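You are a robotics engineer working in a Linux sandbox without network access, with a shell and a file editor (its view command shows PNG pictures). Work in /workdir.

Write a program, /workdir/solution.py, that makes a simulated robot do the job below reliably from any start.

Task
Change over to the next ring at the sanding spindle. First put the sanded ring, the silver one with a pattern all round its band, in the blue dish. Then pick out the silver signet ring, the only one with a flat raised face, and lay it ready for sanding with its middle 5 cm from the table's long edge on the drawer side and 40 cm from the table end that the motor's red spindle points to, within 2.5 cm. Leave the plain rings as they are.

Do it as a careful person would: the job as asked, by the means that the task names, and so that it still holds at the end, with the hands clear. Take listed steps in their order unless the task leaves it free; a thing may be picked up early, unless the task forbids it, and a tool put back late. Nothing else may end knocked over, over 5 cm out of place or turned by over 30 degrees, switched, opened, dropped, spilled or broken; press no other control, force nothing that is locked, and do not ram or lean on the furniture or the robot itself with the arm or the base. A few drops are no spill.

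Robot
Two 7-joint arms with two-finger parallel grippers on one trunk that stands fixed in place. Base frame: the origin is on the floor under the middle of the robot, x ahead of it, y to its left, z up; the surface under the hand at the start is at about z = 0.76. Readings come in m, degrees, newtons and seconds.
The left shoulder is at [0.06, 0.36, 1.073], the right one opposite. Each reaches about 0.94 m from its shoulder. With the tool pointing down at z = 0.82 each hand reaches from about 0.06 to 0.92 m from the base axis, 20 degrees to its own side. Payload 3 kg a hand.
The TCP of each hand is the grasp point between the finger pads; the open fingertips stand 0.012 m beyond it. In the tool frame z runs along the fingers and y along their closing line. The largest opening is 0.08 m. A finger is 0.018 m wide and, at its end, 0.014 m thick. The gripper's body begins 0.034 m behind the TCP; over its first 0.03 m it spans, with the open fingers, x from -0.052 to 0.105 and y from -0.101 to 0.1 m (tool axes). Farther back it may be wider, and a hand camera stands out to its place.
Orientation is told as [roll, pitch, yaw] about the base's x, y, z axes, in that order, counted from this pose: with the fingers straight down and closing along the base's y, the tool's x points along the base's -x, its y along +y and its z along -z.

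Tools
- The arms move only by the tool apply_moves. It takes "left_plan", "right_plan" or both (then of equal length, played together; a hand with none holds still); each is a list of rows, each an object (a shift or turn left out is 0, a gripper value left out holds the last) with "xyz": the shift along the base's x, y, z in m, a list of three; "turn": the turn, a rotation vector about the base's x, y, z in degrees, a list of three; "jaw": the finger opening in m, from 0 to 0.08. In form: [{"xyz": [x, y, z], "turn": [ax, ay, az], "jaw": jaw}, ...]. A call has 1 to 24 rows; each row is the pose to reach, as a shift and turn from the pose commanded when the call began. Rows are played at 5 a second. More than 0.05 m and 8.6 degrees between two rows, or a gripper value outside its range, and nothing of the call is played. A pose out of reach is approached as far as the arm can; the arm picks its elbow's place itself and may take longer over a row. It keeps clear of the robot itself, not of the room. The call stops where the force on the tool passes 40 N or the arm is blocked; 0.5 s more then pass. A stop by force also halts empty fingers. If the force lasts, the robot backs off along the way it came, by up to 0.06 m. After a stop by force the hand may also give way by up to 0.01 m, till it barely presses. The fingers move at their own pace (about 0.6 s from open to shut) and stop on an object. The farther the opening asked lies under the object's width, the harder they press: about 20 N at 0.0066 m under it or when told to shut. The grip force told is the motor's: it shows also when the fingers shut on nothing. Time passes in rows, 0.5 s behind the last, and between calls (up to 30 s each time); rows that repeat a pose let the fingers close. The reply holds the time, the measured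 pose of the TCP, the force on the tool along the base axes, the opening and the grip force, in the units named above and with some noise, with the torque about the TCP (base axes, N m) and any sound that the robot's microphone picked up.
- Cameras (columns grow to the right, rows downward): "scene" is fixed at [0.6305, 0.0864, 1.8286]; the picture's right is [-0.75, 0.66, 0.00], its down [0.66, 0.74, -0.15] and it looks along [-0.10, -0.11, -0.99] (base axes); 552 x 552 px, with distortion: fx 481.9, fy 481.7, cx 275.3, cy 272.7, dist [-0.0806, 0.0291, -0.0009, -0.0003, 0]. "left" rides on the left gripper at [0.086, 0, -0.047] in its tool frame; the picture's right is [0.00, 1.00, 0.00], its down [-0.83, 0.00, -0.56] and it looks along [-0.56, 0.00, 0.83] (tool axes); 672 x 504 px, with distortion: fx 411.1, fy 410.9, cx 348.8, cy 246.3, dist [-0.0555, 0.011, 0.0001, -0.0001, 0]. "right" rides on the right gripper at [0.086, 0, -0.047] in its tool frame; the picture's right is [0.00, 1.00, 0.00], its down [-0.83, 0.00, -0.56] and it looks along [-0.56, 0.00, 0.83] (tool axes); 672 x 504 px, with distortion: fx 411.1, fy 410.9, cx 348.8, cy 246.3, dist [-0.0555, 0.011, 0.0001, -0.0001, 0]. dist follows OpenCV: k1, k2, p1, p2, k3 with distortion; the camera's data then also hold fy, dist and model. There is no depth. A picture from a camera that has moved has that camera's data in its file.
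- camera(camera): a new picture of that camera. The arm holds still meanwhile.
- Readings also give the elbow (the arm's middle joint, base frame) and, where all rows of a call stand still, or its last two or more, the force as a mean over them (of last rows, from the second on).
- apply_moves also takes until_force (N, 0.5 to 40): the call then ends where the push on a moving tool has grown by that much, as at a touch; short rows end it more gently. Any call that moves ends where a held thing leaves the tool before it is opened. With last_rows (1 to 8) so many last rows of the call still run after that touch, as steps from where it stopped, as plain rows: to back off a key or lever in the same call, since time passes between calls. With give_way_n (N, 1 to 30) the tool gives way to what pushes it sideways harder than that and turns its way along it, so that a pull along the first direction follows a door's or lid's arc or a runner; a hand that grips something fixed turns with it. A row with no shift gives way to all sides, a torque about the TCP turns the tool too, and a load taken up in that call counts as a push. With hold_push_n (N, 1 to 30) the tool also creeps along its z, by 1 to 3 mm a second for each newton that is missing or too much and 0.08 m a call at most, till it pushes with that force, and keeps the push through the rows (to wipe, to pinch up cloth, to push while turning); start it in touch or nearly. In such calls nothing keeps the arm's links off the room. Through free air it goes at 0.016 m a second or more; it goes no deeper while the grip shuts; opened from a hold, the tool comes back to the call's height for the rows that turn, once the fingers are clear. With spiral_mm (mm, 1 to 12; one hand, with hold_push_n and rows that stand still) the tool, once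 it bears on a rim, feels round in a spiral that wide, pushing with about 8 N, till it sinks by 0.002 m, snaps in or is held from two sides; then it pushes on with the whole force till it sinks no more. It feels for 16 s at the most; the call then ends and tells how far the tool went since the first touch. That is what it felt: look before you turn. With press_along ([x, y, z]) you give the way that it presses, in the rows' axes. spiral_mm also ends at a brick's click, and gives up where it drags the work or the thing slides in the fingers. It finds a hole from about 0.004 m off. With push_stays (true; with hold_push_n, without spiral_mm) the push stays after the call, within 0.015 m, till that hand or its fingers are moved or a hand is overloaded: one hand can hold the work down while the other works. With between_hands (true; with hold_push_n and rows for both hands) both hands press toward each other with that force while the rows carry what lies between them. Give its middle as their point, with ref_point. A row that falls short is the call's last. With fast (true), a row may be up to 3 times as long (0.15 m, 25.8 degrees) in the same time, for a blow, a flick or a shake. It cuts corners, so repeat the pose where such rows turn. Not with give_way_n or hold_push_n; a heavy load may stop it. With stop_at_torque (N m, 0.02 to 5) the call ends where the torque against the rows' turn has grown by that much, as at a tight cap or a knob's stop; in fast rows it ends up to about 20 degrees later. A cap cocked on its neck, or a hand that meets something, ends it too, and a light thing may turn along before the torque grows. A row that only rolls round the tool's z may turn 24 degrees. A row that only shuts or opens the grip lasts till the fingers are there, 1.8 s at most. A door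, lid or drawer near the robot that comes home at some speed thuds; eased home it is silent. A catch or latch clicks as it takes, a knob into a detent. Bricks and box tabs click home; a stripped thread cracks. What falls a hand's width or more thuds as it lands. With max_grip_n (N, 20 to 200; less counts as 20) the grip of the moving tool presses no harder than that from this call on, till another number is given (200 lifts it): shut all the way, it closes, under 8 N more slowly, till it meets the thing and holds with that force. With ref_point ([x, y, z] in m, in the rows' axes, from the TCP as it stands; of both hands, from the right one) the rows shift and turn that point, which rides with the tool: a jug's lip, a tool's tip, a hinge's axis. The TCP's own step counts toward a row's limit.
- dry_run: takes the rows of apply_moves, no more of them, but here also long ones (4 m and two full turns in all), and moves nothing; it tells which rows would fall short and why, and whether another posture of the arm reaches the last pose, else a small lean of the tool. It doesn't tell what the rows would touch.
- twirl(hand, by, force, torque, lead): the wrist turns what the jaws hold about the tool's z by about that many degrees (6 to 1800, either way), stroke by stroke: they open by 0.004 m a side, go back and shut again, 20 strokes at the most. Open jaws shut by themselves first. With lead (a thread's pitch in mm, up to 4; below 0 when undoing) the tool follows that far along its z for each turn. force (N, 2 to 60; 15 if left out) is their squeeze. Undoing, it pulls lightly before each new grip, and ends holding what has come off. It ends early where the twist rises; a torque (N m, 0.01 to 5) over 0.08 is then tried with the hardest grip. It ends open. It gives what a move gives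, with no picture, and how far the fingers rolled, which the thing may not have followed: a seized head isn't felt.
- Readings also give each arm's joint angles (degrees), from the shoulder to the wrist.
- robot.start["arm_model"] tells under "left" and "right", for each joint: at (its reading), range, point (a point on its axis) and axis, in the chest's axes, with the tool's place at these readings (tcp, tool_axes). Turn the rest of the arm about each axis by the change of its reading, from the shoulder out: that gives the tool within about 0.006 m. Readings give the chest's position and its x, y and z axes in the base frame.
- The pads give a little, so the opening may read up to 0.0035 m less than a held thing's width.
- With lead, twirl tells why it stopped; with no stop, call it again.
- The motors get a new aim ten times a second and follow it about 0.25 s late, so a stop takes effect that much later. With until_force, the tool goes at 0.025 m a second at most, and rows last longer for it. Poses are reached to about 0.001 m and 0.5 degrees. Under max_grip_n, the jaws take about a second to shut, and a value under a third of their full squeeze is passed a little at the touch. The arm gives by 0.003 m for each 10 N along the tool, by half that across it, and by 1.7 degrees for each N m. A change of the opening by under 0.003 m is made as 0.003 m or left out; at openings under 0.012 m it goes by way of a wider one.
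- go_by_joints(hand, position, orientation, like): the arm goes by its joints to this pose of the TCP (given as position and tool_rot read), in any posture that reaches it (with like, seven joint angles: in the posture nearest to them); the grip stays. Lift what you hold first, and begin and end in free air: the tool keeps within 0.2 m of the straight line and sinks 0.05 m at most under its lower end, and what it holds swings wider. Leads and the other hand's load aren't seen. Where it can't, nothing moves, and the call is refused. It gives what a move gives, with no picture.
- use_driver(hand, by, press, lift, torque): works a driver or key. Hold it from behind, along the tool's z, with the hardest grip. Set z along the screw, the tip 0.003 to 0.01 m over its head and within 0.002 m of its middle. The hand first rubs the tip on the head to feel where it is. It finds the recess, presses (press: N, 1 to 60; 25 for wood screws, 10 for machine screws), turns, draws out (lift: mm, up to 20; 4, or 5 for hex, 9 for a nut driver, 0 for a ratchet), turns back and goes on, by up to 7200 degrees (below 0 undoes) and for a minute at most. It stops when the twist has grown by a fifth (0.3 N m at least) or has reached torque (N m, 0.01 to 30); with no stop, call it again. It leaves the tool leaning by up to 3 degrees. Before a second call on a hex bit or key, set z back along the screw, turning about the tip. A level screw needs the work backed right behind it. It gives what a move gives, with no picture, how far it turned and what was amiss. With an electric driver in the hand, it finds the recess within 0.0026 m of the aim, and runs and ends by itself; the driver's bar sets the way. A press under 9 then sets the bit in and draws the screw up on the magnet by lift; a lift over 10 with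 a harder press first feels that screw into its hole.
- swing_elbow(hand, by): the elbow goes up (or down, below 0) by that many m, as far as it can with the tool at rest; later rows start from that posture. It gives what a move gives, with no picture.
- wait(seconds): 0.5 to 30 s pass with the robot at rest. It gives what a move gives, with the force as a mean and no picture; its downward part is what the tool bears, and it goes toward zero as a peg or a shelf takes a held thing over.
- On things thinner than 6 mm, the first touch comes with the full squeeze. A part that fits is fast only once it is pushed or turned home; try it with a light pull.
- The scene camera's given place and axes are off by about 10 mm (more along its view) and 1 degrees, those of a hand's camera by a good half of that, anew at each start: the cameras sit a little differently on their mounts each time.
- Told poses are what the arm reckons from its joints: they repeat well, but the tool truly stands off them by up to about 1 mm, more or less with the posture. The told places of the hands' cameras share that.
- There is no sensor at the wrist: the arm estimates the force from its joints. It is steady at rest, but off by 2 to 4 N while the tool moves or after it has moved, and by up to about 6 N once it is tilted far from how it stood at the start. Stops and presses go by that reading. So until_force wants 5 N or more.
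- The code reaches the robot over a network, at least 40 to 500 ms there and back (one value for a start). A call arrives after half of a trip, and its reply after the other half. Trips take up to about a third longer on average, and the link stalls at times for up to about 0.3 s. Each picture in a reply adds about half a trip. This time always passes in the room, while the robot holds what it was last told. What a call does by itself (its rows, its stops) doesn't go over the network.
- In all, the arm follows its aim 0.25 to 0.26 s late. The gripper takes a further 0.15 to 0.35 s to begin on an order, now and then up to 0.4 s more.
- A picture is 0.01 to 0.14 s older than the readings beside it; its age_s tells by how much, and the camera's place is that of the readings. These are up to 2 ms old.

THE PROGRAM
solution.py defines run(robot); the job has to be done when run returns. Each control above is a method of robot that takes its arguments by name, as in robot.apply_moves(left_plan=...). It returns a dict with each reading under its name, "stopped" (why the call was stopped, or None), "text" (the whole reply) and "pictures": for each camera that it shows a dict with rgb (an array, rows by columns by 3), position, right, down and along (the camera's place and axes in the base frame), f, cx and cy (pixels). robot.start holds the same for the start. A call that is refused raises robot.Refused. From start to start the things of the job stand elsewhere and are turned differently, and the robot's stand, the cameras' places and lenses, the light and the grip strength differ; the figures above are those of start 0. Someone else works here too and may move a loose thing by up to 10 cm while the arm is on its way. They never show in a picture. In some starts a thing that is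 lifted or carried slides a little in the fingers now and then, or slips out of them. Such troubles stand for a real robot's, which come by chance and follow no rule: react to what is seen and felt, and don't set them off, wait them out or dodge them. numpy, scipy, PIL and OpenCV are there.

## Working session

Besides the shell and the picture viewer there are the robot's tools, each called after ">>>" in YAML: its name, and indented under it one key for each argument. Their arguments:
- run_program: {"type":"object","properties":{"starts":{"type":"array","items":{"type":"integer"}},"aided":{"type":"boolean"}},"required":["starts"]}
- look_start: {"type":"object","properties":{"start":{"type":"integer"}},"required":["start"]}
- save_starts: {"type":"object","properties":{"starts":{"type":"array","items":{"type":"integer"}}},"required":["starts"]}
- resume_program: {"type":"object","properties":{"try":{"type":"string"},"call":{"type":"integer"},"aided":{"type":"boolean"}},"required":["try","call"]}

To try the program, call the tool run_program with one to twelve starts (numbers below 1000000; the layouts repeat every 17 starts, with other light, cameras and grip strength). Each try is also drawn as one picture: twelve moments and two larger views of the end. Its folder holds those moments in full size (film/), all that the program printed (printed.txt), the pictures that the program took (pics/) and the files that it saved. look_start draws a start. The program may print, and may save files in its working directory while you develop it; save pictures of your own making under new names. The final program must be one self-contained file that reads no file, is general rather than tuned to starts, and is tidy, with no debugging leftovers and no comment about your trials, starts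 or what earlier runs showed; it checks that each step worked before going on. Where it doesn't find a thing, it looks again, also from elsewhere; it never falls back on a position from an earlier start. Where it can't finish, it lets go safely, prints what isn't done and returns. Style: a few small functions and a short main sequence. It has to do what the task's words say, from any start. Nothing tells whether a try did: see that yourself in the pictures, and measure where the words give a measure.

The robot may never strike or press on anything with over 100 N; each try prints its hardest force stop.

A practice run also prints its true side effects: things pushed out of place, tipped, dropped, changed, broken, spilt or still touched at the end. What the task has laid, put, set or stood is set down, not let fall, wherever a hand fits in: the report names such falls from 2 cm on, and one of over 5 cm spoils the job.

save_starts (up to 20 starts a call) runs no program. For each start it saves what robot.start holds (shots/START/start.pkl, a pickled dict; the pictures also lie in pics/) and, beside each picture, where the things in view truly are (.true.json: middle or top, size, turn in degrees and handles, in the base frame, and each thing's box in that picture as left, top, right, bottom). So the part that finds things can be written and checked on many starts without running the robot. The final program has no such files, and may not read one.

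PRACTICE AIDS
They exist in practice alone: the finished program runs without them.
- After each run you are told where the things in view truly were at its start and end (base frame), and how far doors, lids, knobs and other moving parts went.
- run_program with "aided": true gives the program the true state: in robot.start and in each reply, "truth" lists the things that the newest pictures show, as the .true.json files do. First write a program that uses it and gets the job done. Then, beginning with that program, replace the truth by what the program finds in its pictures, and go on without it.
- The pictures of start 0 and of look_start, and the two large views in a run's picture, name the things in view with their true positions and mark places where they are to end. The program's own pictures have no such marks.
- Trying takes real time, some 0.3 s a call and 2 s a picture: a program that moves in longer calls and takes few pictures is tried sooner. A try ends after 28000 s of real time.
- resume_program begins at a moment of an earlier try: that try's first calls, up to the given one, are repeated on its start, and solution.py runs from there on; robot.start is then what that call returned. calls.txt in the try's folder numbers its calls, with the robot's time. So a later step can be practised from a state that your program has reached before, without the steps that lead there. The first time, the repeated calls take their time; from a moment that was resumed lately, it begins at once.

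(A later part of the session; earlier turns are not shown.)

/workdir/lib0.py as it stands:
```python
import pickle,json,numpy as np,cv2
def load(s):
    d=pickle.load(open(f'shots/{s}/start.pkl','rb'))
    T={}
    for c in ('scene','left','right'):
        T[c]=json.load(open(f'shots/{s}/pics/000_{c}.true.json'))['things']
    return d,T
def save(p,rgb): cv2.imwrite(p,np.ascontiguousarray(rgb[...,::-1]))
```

View /workdir/viz/left.png

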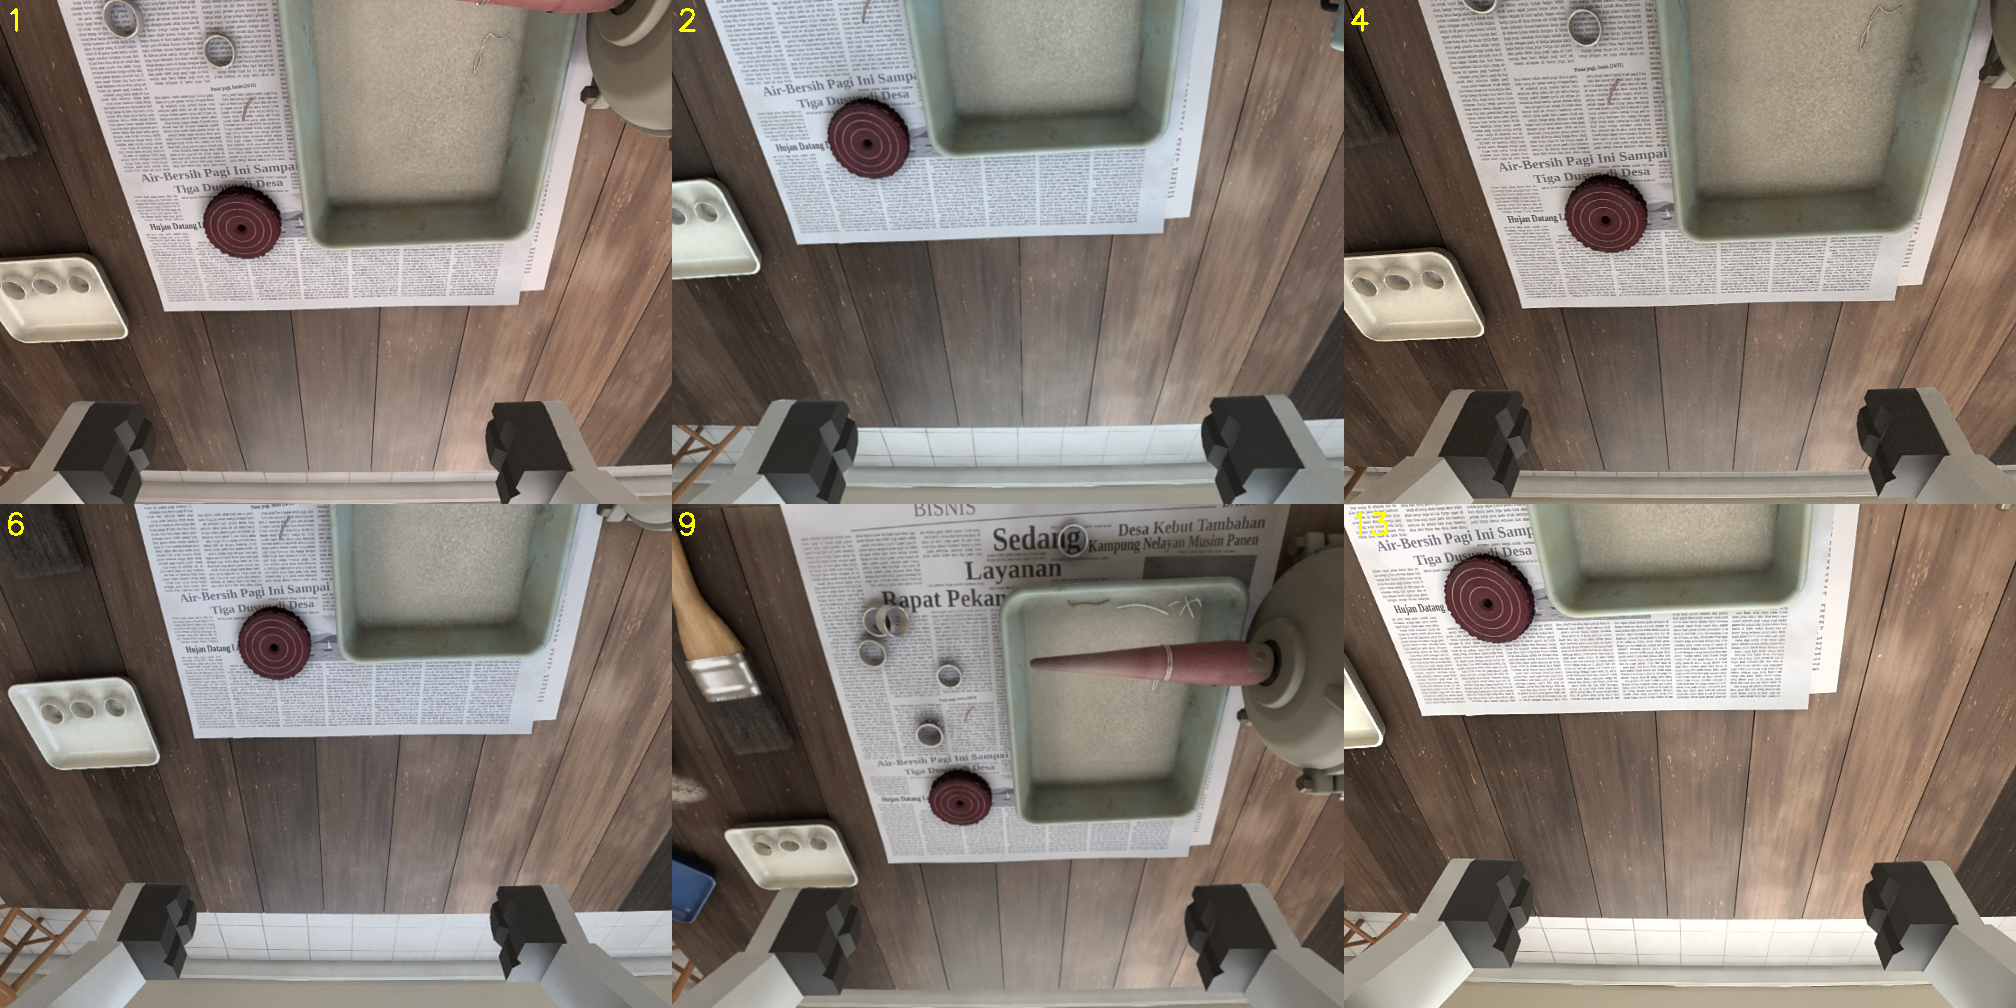

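View /workdir/viz/right.png

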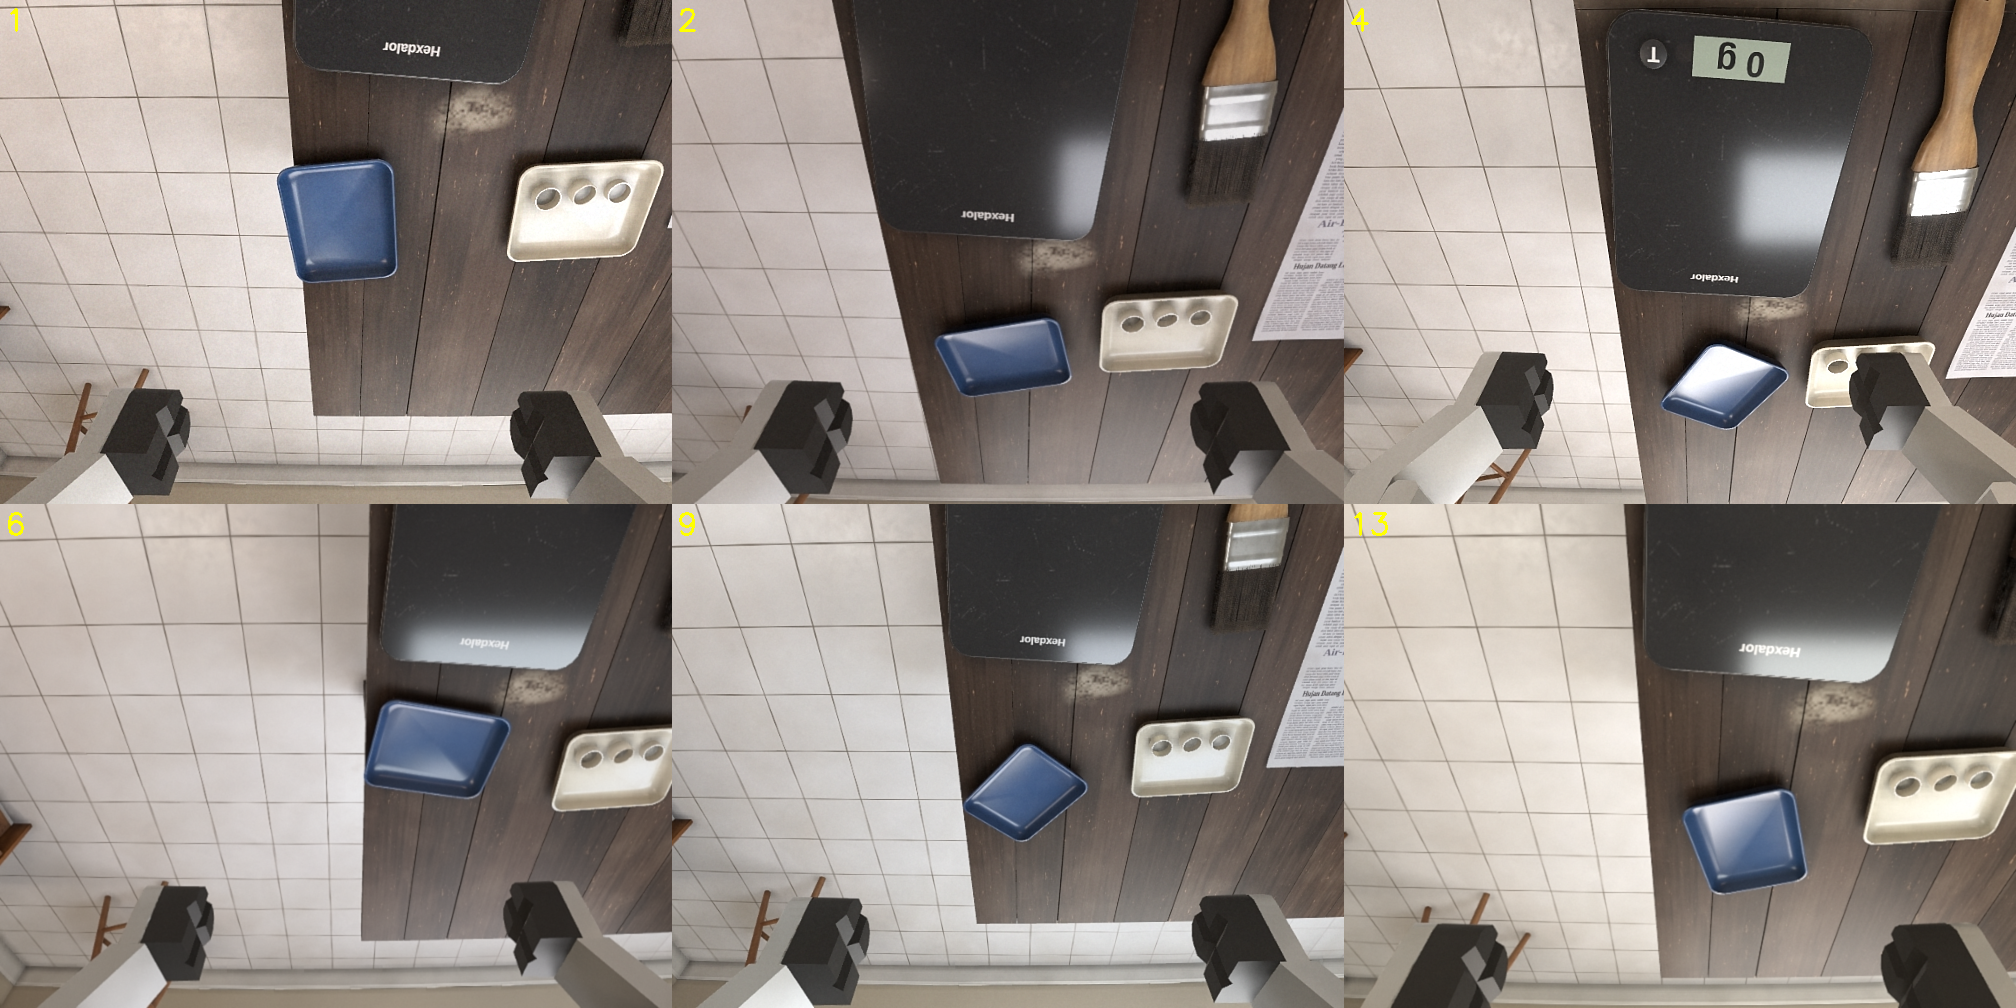

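>>> look_start:
  start: 13

```text
time: 0.0
left_position: [0.5844, 0.348, 1.0296]
left_tool_rot: [0.0, 0.0, 0.0]
left_ft_force: [0.0, 0.0, 0.0]
left_ft_torque: [0.0, 0.0, 0.0]
left_grip_width: 0.08
left_grasp_force: 0.0
left_joint angles: [1.6, -1.3, -0.3, 126.6, 0.0, 54.7, 1.3]
left_elbow: [0.1349, 0.358, 1.3911]
right_position: [0.5108, -0.2179, 1.0085]
right_tool_rot: [0.0, 0.0, 0.0]
right_ft_force: [0.0, 0.0, 0.0]
right_ft_torque: [0.0, 0.0, 0.0]
right_grip_width: 0.08
right_grasp_force: 0.0
right_joint angles: [11.8, -8.2, 5.6, 137.9, 1.0, 50.3, 16.7]
right_elbow: [0.0941, -0.345, 1.3979]
chest position: [-0.0001, -0.0002, 1.0729]
chest axes: [[1.0, 0.0, 0.0], [0.0, 1.0, 0.0], [0.0, 0.0, 1.0]]
pictures: runs/002_start13/pics/000_scene.png, runs/002_start13/pics/000_right.png, runs/002_start13/pics/000_left.png
```

View /workdir/runs/002_start13/pics/000_scene.png

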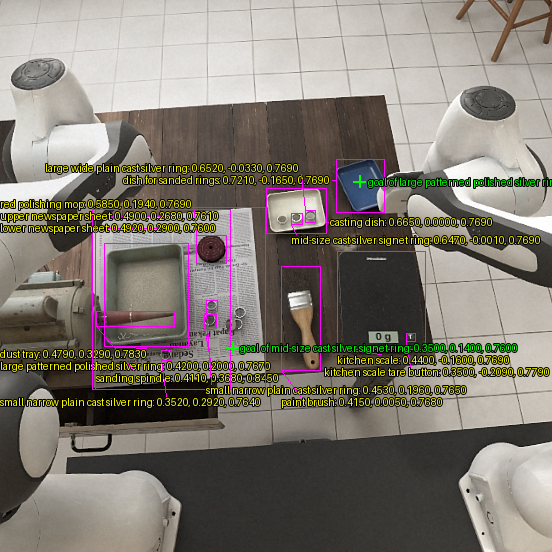

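```bash
cd /workdir; python3 - <<'E'
from lib0 import *
d,T=load(13)
im=d['pictures']['scene']['rgb']
save('viz/a.png',cv2.resize(im[80:460,0:460],None,fx=3,fy=3,interpolation=cv2.INTER_CUBIC))
d,T=load(9)
im=d['pictures']['left']['rgb']
a=cv2.resize(im[70:270,150:350],None,fx=4,fy=4,interpolation=cv2.INTER_CUBIC)
d,T=load(1)
im=d['pictures']['right']['rgb']
b=cv2.resize(im[110:310,472:672],None,fx=4,fy=4,interpolation=cv2.INTER_CUBIC)
save('viz/b.png',np.hstack([a,b]))
E
```

```text
(no output)
```

View /workdir/viz/a.png

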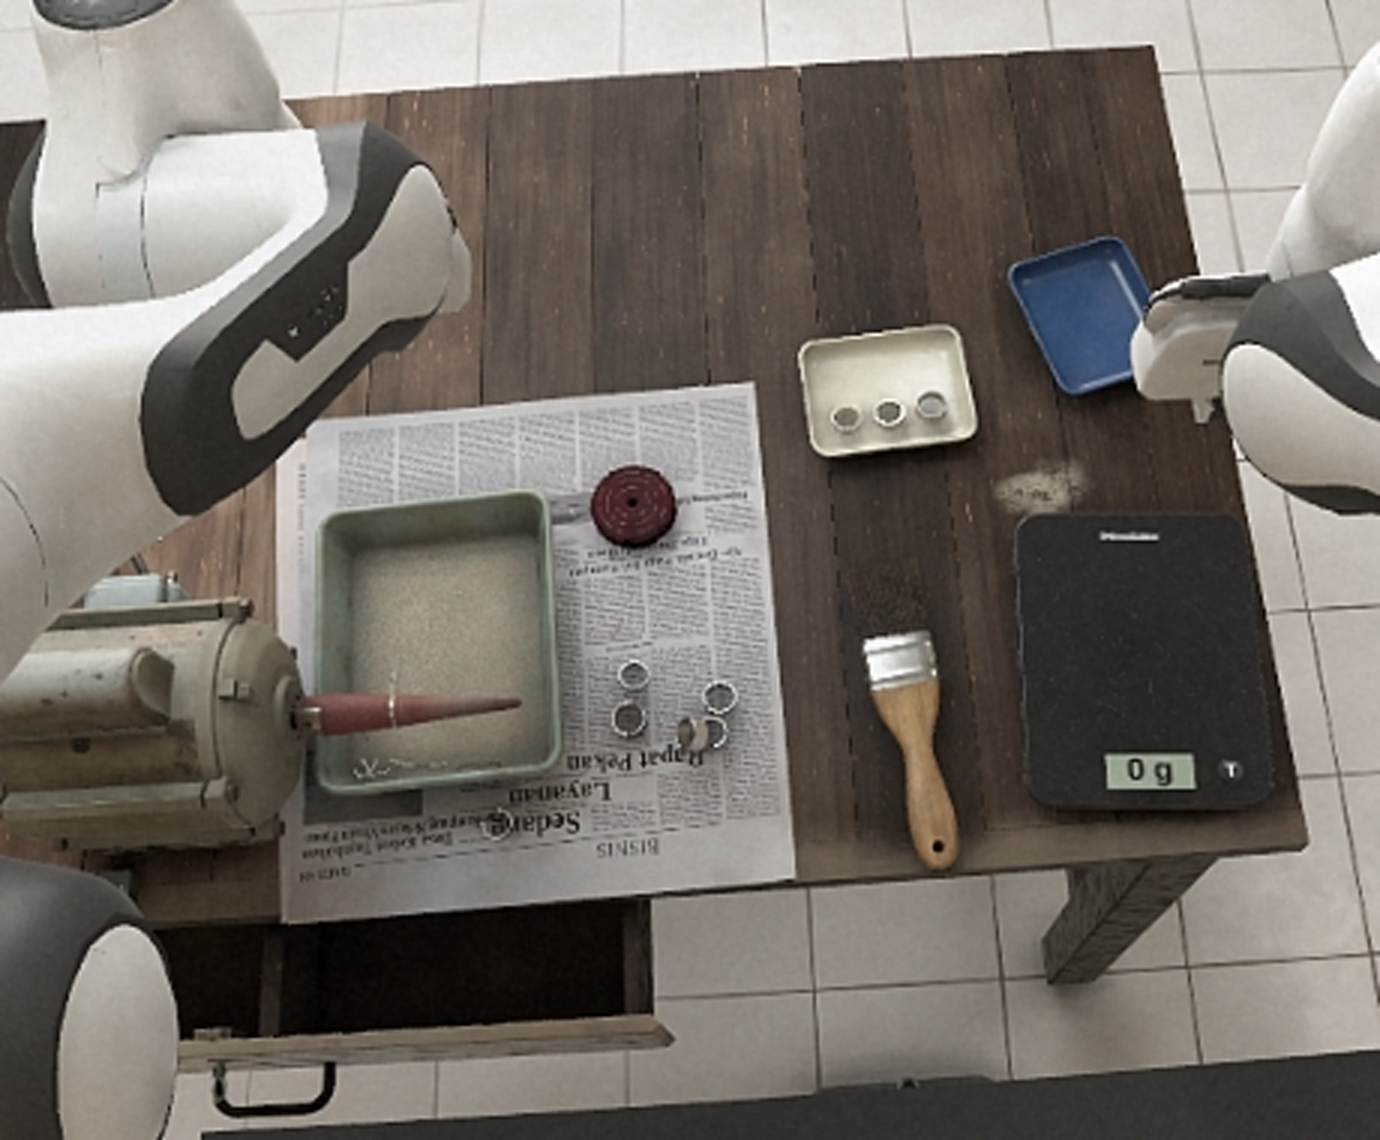

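View /workdir/viz/b.png

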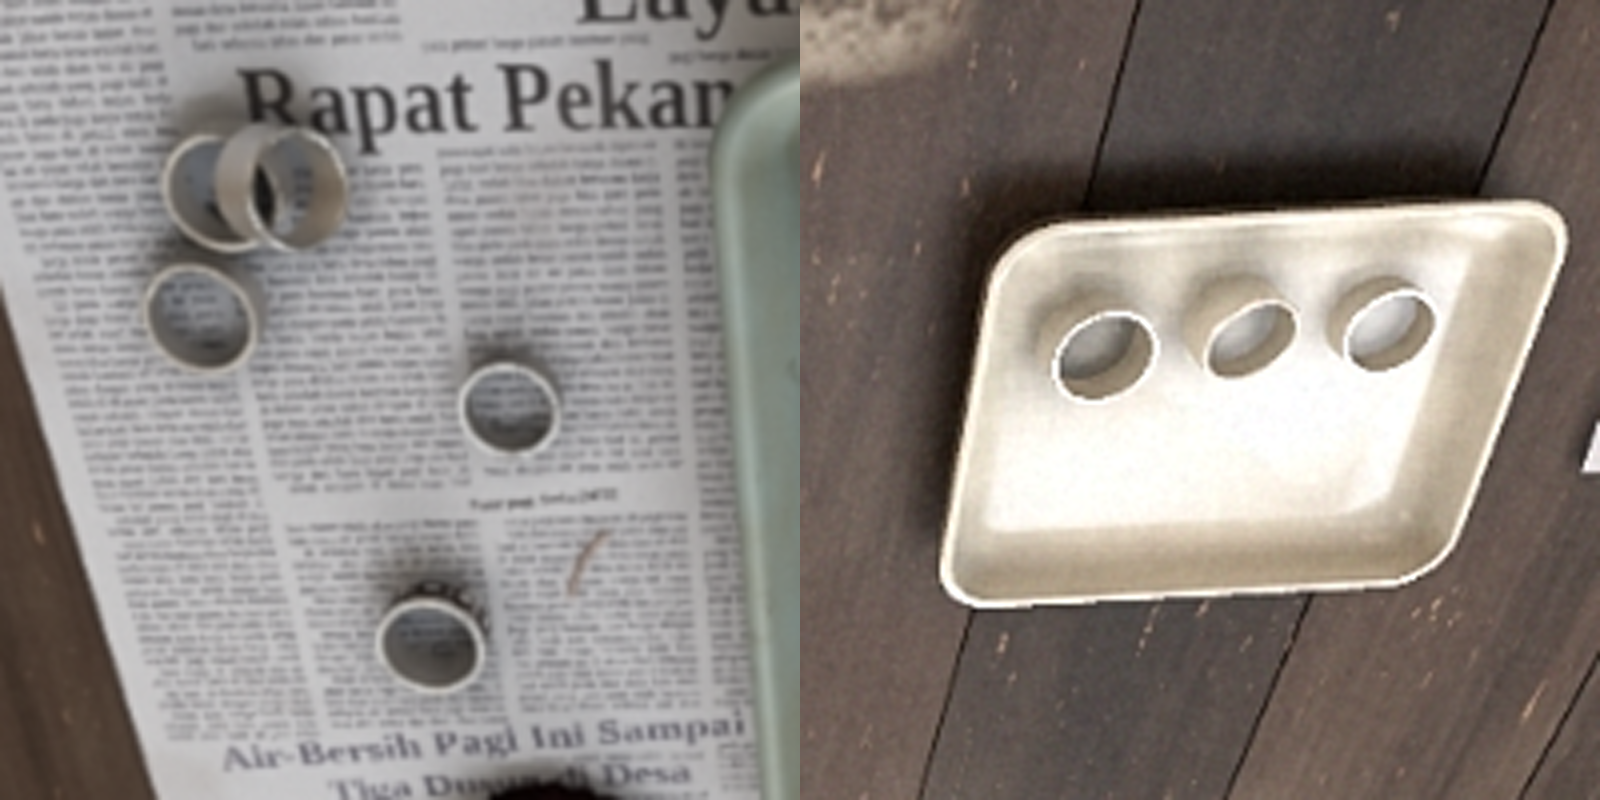

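```bash
cd /workdir; cat > motion_dev.py <<'E'
import numpy as np, pickle, time
from scipy.spatial.transform import Rotation as Rot
R0=np.diag([-1.,1.,-1.])
def orient(yaw=0,tilt=0,roll=0):
    return (Rot.from_euler('z',yaw,degrees=True)*Rot.from_euler('y',tilt,degrees=True)*Rot.from_euler('x',roll,degrees=True)).as_matrix()@R0
class Arm:
    def __init__(s,robot,hand):
        s.robot=robot;s.hand=hand;s.r=robot.start
    @property
    def p(s): return np.array(s.r[s.hand+'_position'],float)
    @property
    def R(s): return Rot.from_euler('xyz',s.r[s.hand+'_tool_rot'],degrees=True).as_matrix()@R0
    def go(s,p,R=None,jaw=None,step=0.045,**kw):
        R=s.R if R is None else R
        for _ in range(3):
            d=np.array(p)-s.p; w=Rot.from_matrix(R@s.R.T).as_rotvec(degrees=True)
            n=int(max(1,np.ceil(np.linalg.norm(d)/step),np.ceil(np.linalg.norm(w)/8)))
            rows=[dict(xyz=list(d*k/n),turn=list(w*k/n),**({} if jaw is None else {'jaw':jaw})) for k in range(1,min(n,23)+1)]
            rows.append(rows[-1])
            t=time.time()
            s.r=s.robot.apply_moves(**{s.hand+'_plan':rows},**kw)
            print('go',np.round(p,4),s.p,s.r[s.hand+'_tool_rot'],s.r['stopped'],list(s.r['pictures']),s.r[s.hand+'_joint angles'],round(time.time()-t,1))
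            if n<=23: break
        return s.r
E
cat motion_dev.py > solution.py; cat >> solution.py <<'E'
def run(robot):
    T={t['name']:t for t in robot.start['truth']}
    print(T.keys())
    L=Arm(robot,'left');A=Arm(robot,'right')
    L.go([0.40,0.58,1.15])
    print(L.r['text'])
    shots=[]
    def shot(tag):
        r=robot.camera(camera='right'); shots.append((tag,r['pictures']['right'],{k:v for k,v in r.items() if k!='pictures'}))
    ring=np.array(T['large patterned polished silver ring']['centre']); sig=np.array(T['mid-size cast silver signet ring']['centre'])
    def look(tag,target,dist,yaw,tilt):
        R=orient(yaw,tilt)
        along=R@np.array([-0.562,0,0.827]); c=np.array(target)-dist*along
        A.go(c-R@np.array([0.086,0,-0.047]),R); shot(tag)
    look('s0',[0.5,-0.1,0.76],0.4,0,25)
    print(A.r['text'])
    look('s1',[0.5,0.1,0.76],0.35,0,25)
    look('s2',[0.5,0.1,0.76],0.30,45,0)
    look('s3',[0.5,0.1,0.76],0.30,90,10)
    look('r1',ring,0.17,90,0)
    look('r2',ring,0.17,45,0)
    look('r3',ring,0.20,0,0)
    look('g0',sig,0.2,0,0)
    look('g1',sig,0.12,0,0)
    look('g2',sig,0.12,45,0)
    look('g3',sig,0.12,90,0)
    look('g4',sig,0.14,90,25)
    look('g5',sig,0.14,0,34)
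    look('g6',sig,0.12,-45,0)
    A.go(A.p+[0,0,0.1],orient(0),jaw=0.03); shot('j30')
    A.go(A.p,jaw=0.0);A.go(A.p,jaw=0.0); shot('j0')
    pickle.dump(shots,open('shots.pkl','wb'))
E
```

```text
(no output)
```

>>> run_program:
  starts: [4]
  aided: true

```text
start 4: the program ran to its end; ended at 43 s after 34 calls; force stops 0; side effects: none; picture: runs/003_start4/film.png
truly, at the start (base frame, m): large patterned polished silver ring middle [0.47, 0.1, 0.767], turned -90.0 degrees; dish for sanded rings middle [0.737, -0.253, 0.769], turned 151.0 degrees; mid-size cast silver signet ring middle [0.697, -0.101, 0.769], turned -140.0 degrees; newspaper before the tray top [0.39, 0.1, 0.762], turned -90.0 degrees; sanding spindle middle [0.461, 0.268, 0.845], turned to 0.0 degrees (shut 0.0, open 360.0); kitchen scale tare button middle [0.4, -0.309, 0.779], slid to -0.0 (shut 0.0, open 0.002); kitchen scale middle [0.49, -0.26, 0.769], turned -94.0 degrees; dust tray middle [0.529, 0.229, 0.783], turned -87.0 degrees; upper newspaper sheet middle [0.54, 0.168, 0.761], its own corners [[0.343, 0.335, 0.761], [0.352, -0.009, 0.765], [0.737, 0.0, 0.764], [0.728, 0.345, 0.766]], 100% lying open; lower newspaper sheet middle [0.542, 0.19, 0.76], its own corners [[0.345, 0.341, 0.76], [0.369, 0.012, 0.76], [0.738, 0.039, 0.761], [0.714, 0.368, 0.761]], 100% lying open; brown wire scrap middle [0.543, 0.109, 0.762], turned -90.0 degrees; small narrow plain cast silver ring middle [0.503, 0.096, 0.765], turned -90.0 degrees; red polishing mop middle [0.635, 0.094, 0.769], turned -90.0 degrees; wire scrap middle [0.505, 0.278, 0.765], turned -90.0 degrees; mid-size wide plain polished silver ring middle [0.455, 0.057, 0.772], turned -168.0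 degrees; mid-size wide plain cast silver ring middle [0.482, 0.037, 0.765], turned -90.0 degrees
truly, at the end (base frame, m): large patterned polished silver ring middle [0.47, 0.1, 0.767], turned -90.0 degrees; dish for sanded rings middle [0.737, -0.253, 0.769], turned 151.0 degrees; mid-size cast silver signet ring middle [0.697, -0.101, 0.769], turned -140.0 degrees; newspaper before the tray top [0.39, 0.1, 0.762], turned -90.0 degrees; large wide plain cast silver ring middle [0.702, -0.133, 0.769], turned -73.0 degrees; casting dish middle [0.715, -0.1, 0.769], turned -86.0 degrees; small narrow plain cast silver ring middle [0.696, -0.068, 0.768], turned 153.0 degrees; red polishing mop middle [0.635, 0.094, 0.769], turned -90.0 degrees; paint brush middle [0.465, -0.095, 0.768], turned 6.0 degrees; kitchen scale middle [0.49, -0.26, 0.769], turned -94.0 degrees; mid-size wide plain cast silver ring middle [0.482, 0.037, 0.765], turned -90.0 degrees; brown wire scrap middle [0.543, 0.109, 0.762], turned -90.0 degrees; small narrow plain cast silver ring middle [0.503, 0.096, 0.765], turned -90.0 degrees; mid-size wide plain polished silver ring middle [0.456, 0.043, 0.766], turned 148.0 degrees; mid-size wide plain polished silver ring middle [0.455, 0.057, 0.772], turned -168.0 degrees; upper newspaper sheet middle [0.54, 0.168, 0.761], its own corners [[0.343, 0.335, 0.761], [0.352, -0.009, 0.765], [0.737, 0.0, 0.764], [0.728, 0.345, 0.766]], 100% lying open
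truly, parts that move: sanding spindle turns from 0 (shut) to 360 (open) degrees: 0 at the start, 0 to 0 on the way, 0 at the end; kitchen scale tare button slides from 0 (shut) to 2 (open) mm: -0 at the start, -0 to -0 on the way, -0 at the end
771, 1.385]
right_position: [0.4937, -0.0996, 1.076]
right_tool_rot: [0.0, 24.8, 0.3]
right_ft_force: [-0.5, -1.3, 2.1]
right_ft_torque: [0.19, -0.35, 0.07]
right_grip_width: 0.08
right_grasp_force: 0.1
right_joint angles: [13.7, 6.4, 13.5, 107.8, 9.6, 88.3, 25.0]
right_elbow: [0.167, -0.3141, 1.3781]
right joints allow a turn about the tool's z of: [90.0, -230.0]
chest position: [0.0001, -0.0001, 1.0729]
chest axes: [[1.0, 0.0002, -0.0001], [-0.0002, 1.0, 0.0], [0.0001, 0.0, 1.0]]
go [0.5021 0.1    1.0265] [0.5029 0.0996 1.0263] [-0.1, 25.0, -0.3] None [] [26.7, 31.4, 18.9, 81.1, 7.5, 87.0, 43.2] 0.9
go [0.4416 0.0416 0.9611] [0.4411 0.0416 0.9618] [0.2, 0.2, 45.1] None [] [23.8, 9.7, 23.1, 124.4, -4.8, 47.1, 4.7] 1.0
go [0.5    0.0536 0.9724] [0.5    0.0537 0.9718] [0.1, 10.0, 90.1] None [] [22.8, 21.1, 24.6, 106.0, -17.3, 63.4, -34.6] 0.8
go [0.47   0.0905 0.8606] [0.4703 0.0902 0.8605] [-0.3, 0.2, 89.8] None [] [24.2, 29.6, 24.2, 113.9, -18.9, 40.3, -29.6] 0.7
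go [0.4633 0.0933 0.8606] [0.4632 0.0934 0.861 ] [0.0, -0.4, 45.0] None [] [32.2, 27.8, 16.5, 115.0, -12.4, 38.5, 11.6] 0.8
go [0.4436 0.1    0.8854] [0.4435 0.1003 0.8853] [0.1, 0.2, 0.0] None [] [40.4, 23.4, 10.0, 116.5, -5.7, 40.6, 53.9] 0.8
go [ 0.6706 -0.101   0.8874] [ 0.6709 -0.1014  0.8874] [0.2, 0.3, 0.1] None [] [19.4, 32.4, 4.0, 100.6, -2.5, 47.3, 24.3] 0.9
go [ 0.7156 -0.101   0.8212] [ 0.7153 -0.1007  0.8204] [-0.1, -0.2, -0.4] None [] [19.1, 45.6, 3.0, 88.6, -3.2, 45.8, 23.8] 0.6
go [ 0.7101 -0.0879  0.8212] [ 0.7099 -0.0876  0.8212] [0.0, 0.1, 45.2] None [] [13.2, 46.3, 11.5, 88.2, -11.5, 46.8, -16.0] 0.9
go [ 0.697  -0.0824  0.8212] [ 0.697  -0.0827  0.8221] [-0.2, -0.1, 90.2] None [] [6.7, 45.9, 19.9, 91.2, -19.7, 46.2, -55.5] 0.9
go [ 0.697  -0.0653  0.8282] [ 0.6975 -0.0647  0.8278] [0.4, 24.8, 90.1] None [] [23.3, 53.3, 9.8, 72.7, -30.8, 71.1, -45.4] 0.7
go [ 0.7415 -0.101   0.8219] [ 0.7133 -0.0796  0.8253] [1.8, 28.1, 56.7] None [] [24.8, 74.6, 6.5, 32.4, -17.9, 99.1, -27.1] 1.9
go [ 0.7101 -0.1141  0.8212] [ 0.7097 -0.114   0.8217] [0.0, 0.3, -45.2] None [] [23.6, 43.8, -3.4, 91.5, 3.8, 44.8, 63.7] 1.4
go [ 0.7097 -0.114   0.9217] [ 0.7099 -0.1144  0.9218] [0.3, -0.2, 0.1] None [] [16.7, 34.5, 4.7, 91.6, -3.1, 53.8, 22.3] 0.9
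go [ 0.7099 -0.1144  0.9218] [ 0.7099 -0.1144  0.9216] [0.3, -0.2, 0.0] None [] [16.7, 34.5, 4.7, 91.6, -3.1, 53.7, 22.4] 0.6
go [ 0.7099 -0.1144  0.9216] [ 0.7099 -0.1144  0.9216] [0.3, -0.2, 0.0] None [] [16.7, 34.5, 4.7, 91.6, -3.1, 53.7, 22.4] 0.4
```

```bash
cd /workdir; ls runs/003_start4 runs/003_start4/pics; head -c 2500 runs/003_start4/printed.txt; python3 - <<'E'
from lib0 import *
S=pickle.load(open('runs/003_start4/shots.pkl','rb'))
ims=[]
for tag,p,r in S:
    im=p['rgb'].copy(); cv2.putText(im,tag,(5,30),0,1,(255,255,0),2); ims.append(im)
ims+= [ims[0]*0]*(18-len(ims))
for k in range(3):
    save(f'viz/e{k}.png',np.vstack([np.hstack(ims[6*k:6*k+3]),np.hstack(ims[6*k+3:6*k+6])]))
print(S[3][1]['position'],S[3][2].keys())
E
```

```text
runs/003_start4:
calls.txt
film
film.png
pics
printed.txt
shots.pkl
solution.py

runs/003_start4/pics:
000_left.json
000_left.png
000_right.json
000_right.png
000_scene.json
000_scene.png
004_right.json
004_right.png
006_right.json
006_right.png
009_right.json
009_right.png
011_right.json
011_right.png
013_right.json
013_right.png
016_right.json
016_right.png
018_right.json
018_right.png
021_right.json
021_right.png
023_right.json
023_right.png
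025_right.json
025_right.png
028_right.json
028_right.png
030_right.json
030_right.png
032_right.json
032_right.png
035_right.json
035_right.png
037_right.json
037_right.png
041_right.json
041_right.png
dict_keys(['large patterned polished silver ring', 'dish for sanded rings', 'mid-size cast silver signet ring', 'newspaper before the tray', 'sanding spindle', 'kitchen scale tare button', 'kitchen scale', 'dust tray', 'upper newspaper sheet', 'lower newspaper sheet', 'brown wire scrap', 'small narrow plain cast silver ring', 'red polishing mop', 'wire scrap', 'mid-size wide plain polished silver ring', 'mid-size wide plain cast silver ring'])
go [0.4  0.58 1.15] [0.3994 0.5804 1.1503] [0.0, 0.0, 0.0] None [] [-7.6, -30.2, -21.2, 134.7, -10.9, 74.0, -23.2] 1.4
time: 3.2
left_position: [0.3994, 0.5804, 1.1503]
left_tool_rot: [0.0, 0.0, 0.0]
left_ft_force: [-0.7, 0.9, -0.2]
left_ft_torque: [-0.24, -0.04, -0.04]
left_grip_width: 0.08
left_grasp_force: 0.0
left_joint angles: [-7.6, -30.2, -21.2, 134.7, -10.9, 74.0, -23.2]
left_elbow: [-0.0359, 0.377, 1.3851]
right_position: [0.4446, -0.2809, 0.9987]
right_tool_rot: [0.0, 0.0, 0.0]
right_ft_force: [0.1, -0.7, 0.8]
right_ft_torque: [0.09, 0.04, 0.06]
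right_grip_width: 0.08
right_grasp_force: 0.0
right_joint angles: [6.5, -21.4, 5.2, 152.7, 2.5, 48.7, 9.7]
right_elbow: [0.02, -0.3571, 1.397]
left joints allow a turn about the tool's z of: [230.0, -160.0]
chest position: [-0.0, -0.0001, 1.0729]
chest axes: [[1.0, 0.0001, 0.0], [-0.0001, 1.0, 0.0], [0.0, 0.0, 1.0]]
go [ 0.4941 -0.1     1.0759] [ 0.4937 -0.0996  1.076 ] [0.0, 24.8, 0.3] None [] [13.7, 6.4, 13.5, 107.8, 9.6, 88.3, 25.0] 0.8
time: 5.1
left_position: [0.3997, 0.5803, 1.1502]
left_tool_rot: [0.0, 0.0, 0.0]
left_ft_force: [0.3, 1.6, 0.4]
left_ft_torque: [-0.31, -0.16, 0.0]
left_grip_width: 0.08
left_grasp_force: 0.1
left_joint angles: [-7.6, -30.1, -21.2, 134.7, -10.9, 74.0, -23.2]
left_elbow: [-0.0349, 0.3771, 1.385]
right_position: [0.4937, -0.0996, 1.076]
right_tool_rot: [0.0, 24.8, 0.3]
right_ft_force: [-0.5, -1.3, 2.1]
right_ft_torque: [0.19, -0.35, 0.07]
right_grip_width: 0.08
right_grasp_force: 0.1
right_joint angles: [13.7, 6.4, 13.5, 107.8, 9.6, 88.3, 25.0]
right_elbow: [0.167, -0.3141, 1.3781]
right joints allow a turn about the tool's z of: [90.0, -230.0]
chest position: [0.0001, -0.0001, 1.0729]
chest axes: [[1.0, 0.0002, -0.0001], [-0.0002, 1.0, 0.0], [0.0001, 0.0, 1.0]]
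go [0.5021 0.1    1.0265] [0.5029 0.0996 1.0263] [-0.1, 25.0, -0.3] None [] [26.7, 31.4, 18.9, 81.1, 7.5, 87.0, 43.2] 0.9
go [0.4416 0.0416 0.9611] [0.4411 0.0416 0.9618] [0.2, 0.2, 45.1] None [] [23.8, 9.7, 23.1, 124.4, -4.8, 47.1, 4.7] 1.0
go [0.5    0.0536 0.9724] [0.5   [ 0.4997 -0.0223  1.0333] dict_keys(['stopped', 'text', 'taken', 'truth'])
```

View /workdir/viz/e0.png

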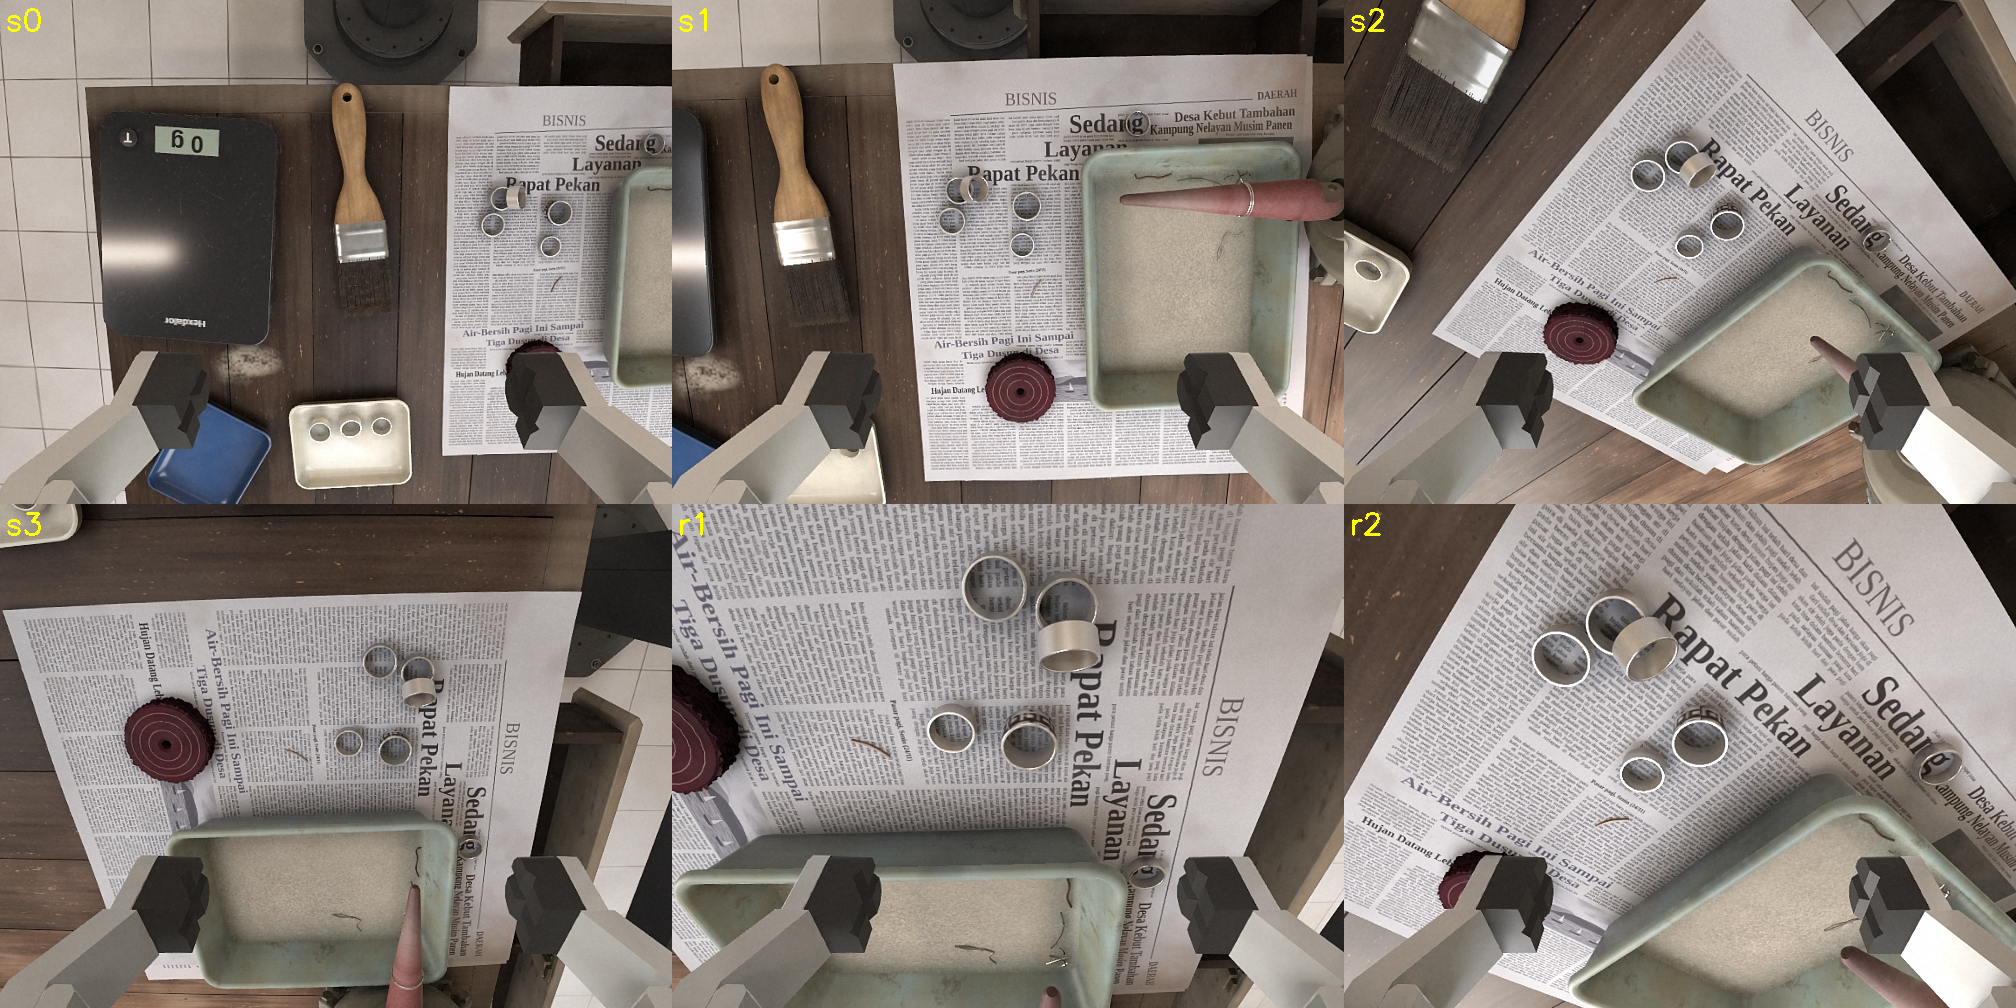

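View /workdir/viz/e1.png

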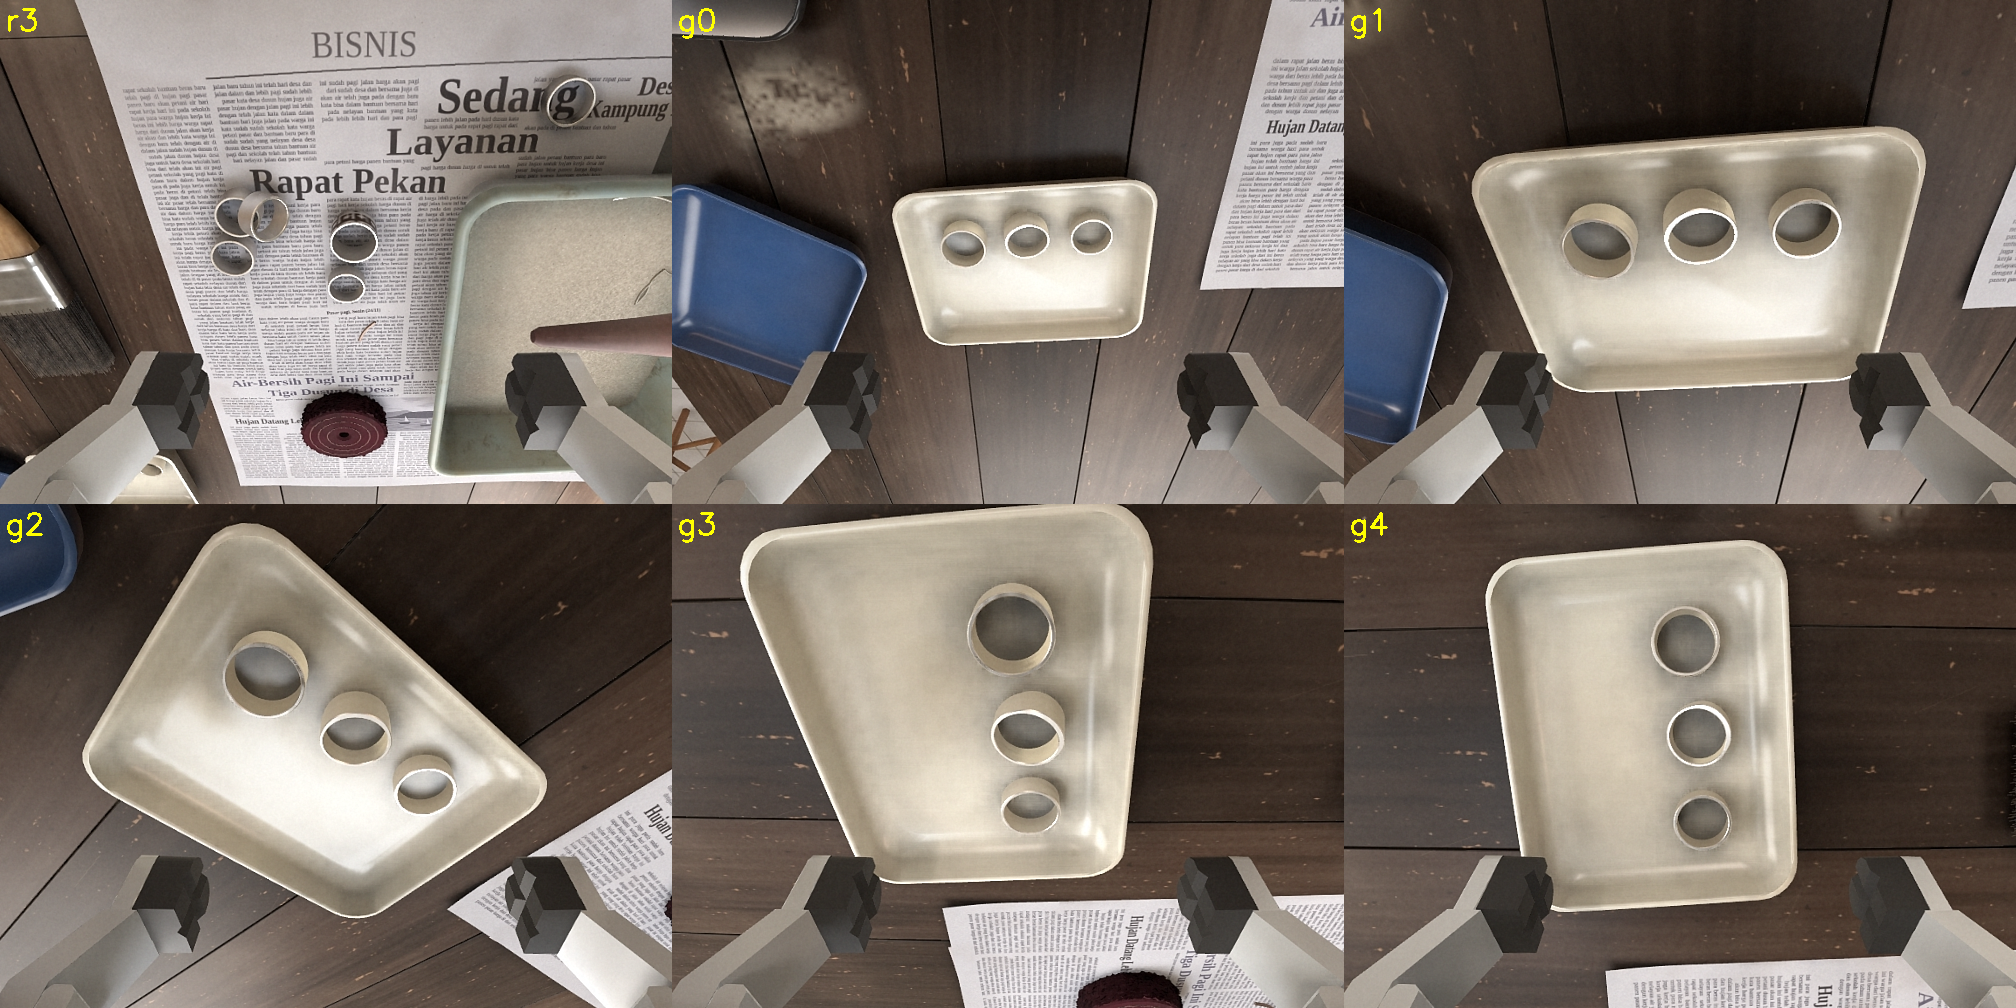

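```bash
cd /workdir; python3 - <<'E'
from lib0 import *
S={t:p for t,p,r in pickle.load(open('runs/003_start4/shots.pkl','rb'))}
def crop(t,x,y,w=60,f=4): 
    im=S[t]['rgb']; return cv2.resize(im[y-w:y+w,x-w:x+w],None,fx=f,fy=f,interpolation=cv2.INTER_CUBIC)
a=np.hstack([crop('g1',356,225),crop('g2',356,225),crop('g3',356,225),crop('g4',356,230)])
b=np.hstack([crop('g1',255,235),crop('g3',340,125),crop('r1',357,235),crop('r2',357,232)])
save('viz/a.png',np.vstack([a,b]))
save('viz/b.png',np.hstack([S[t]['rgb'] for t in ('g5','j30','j0')]))
E
```

```text
(no output)
```

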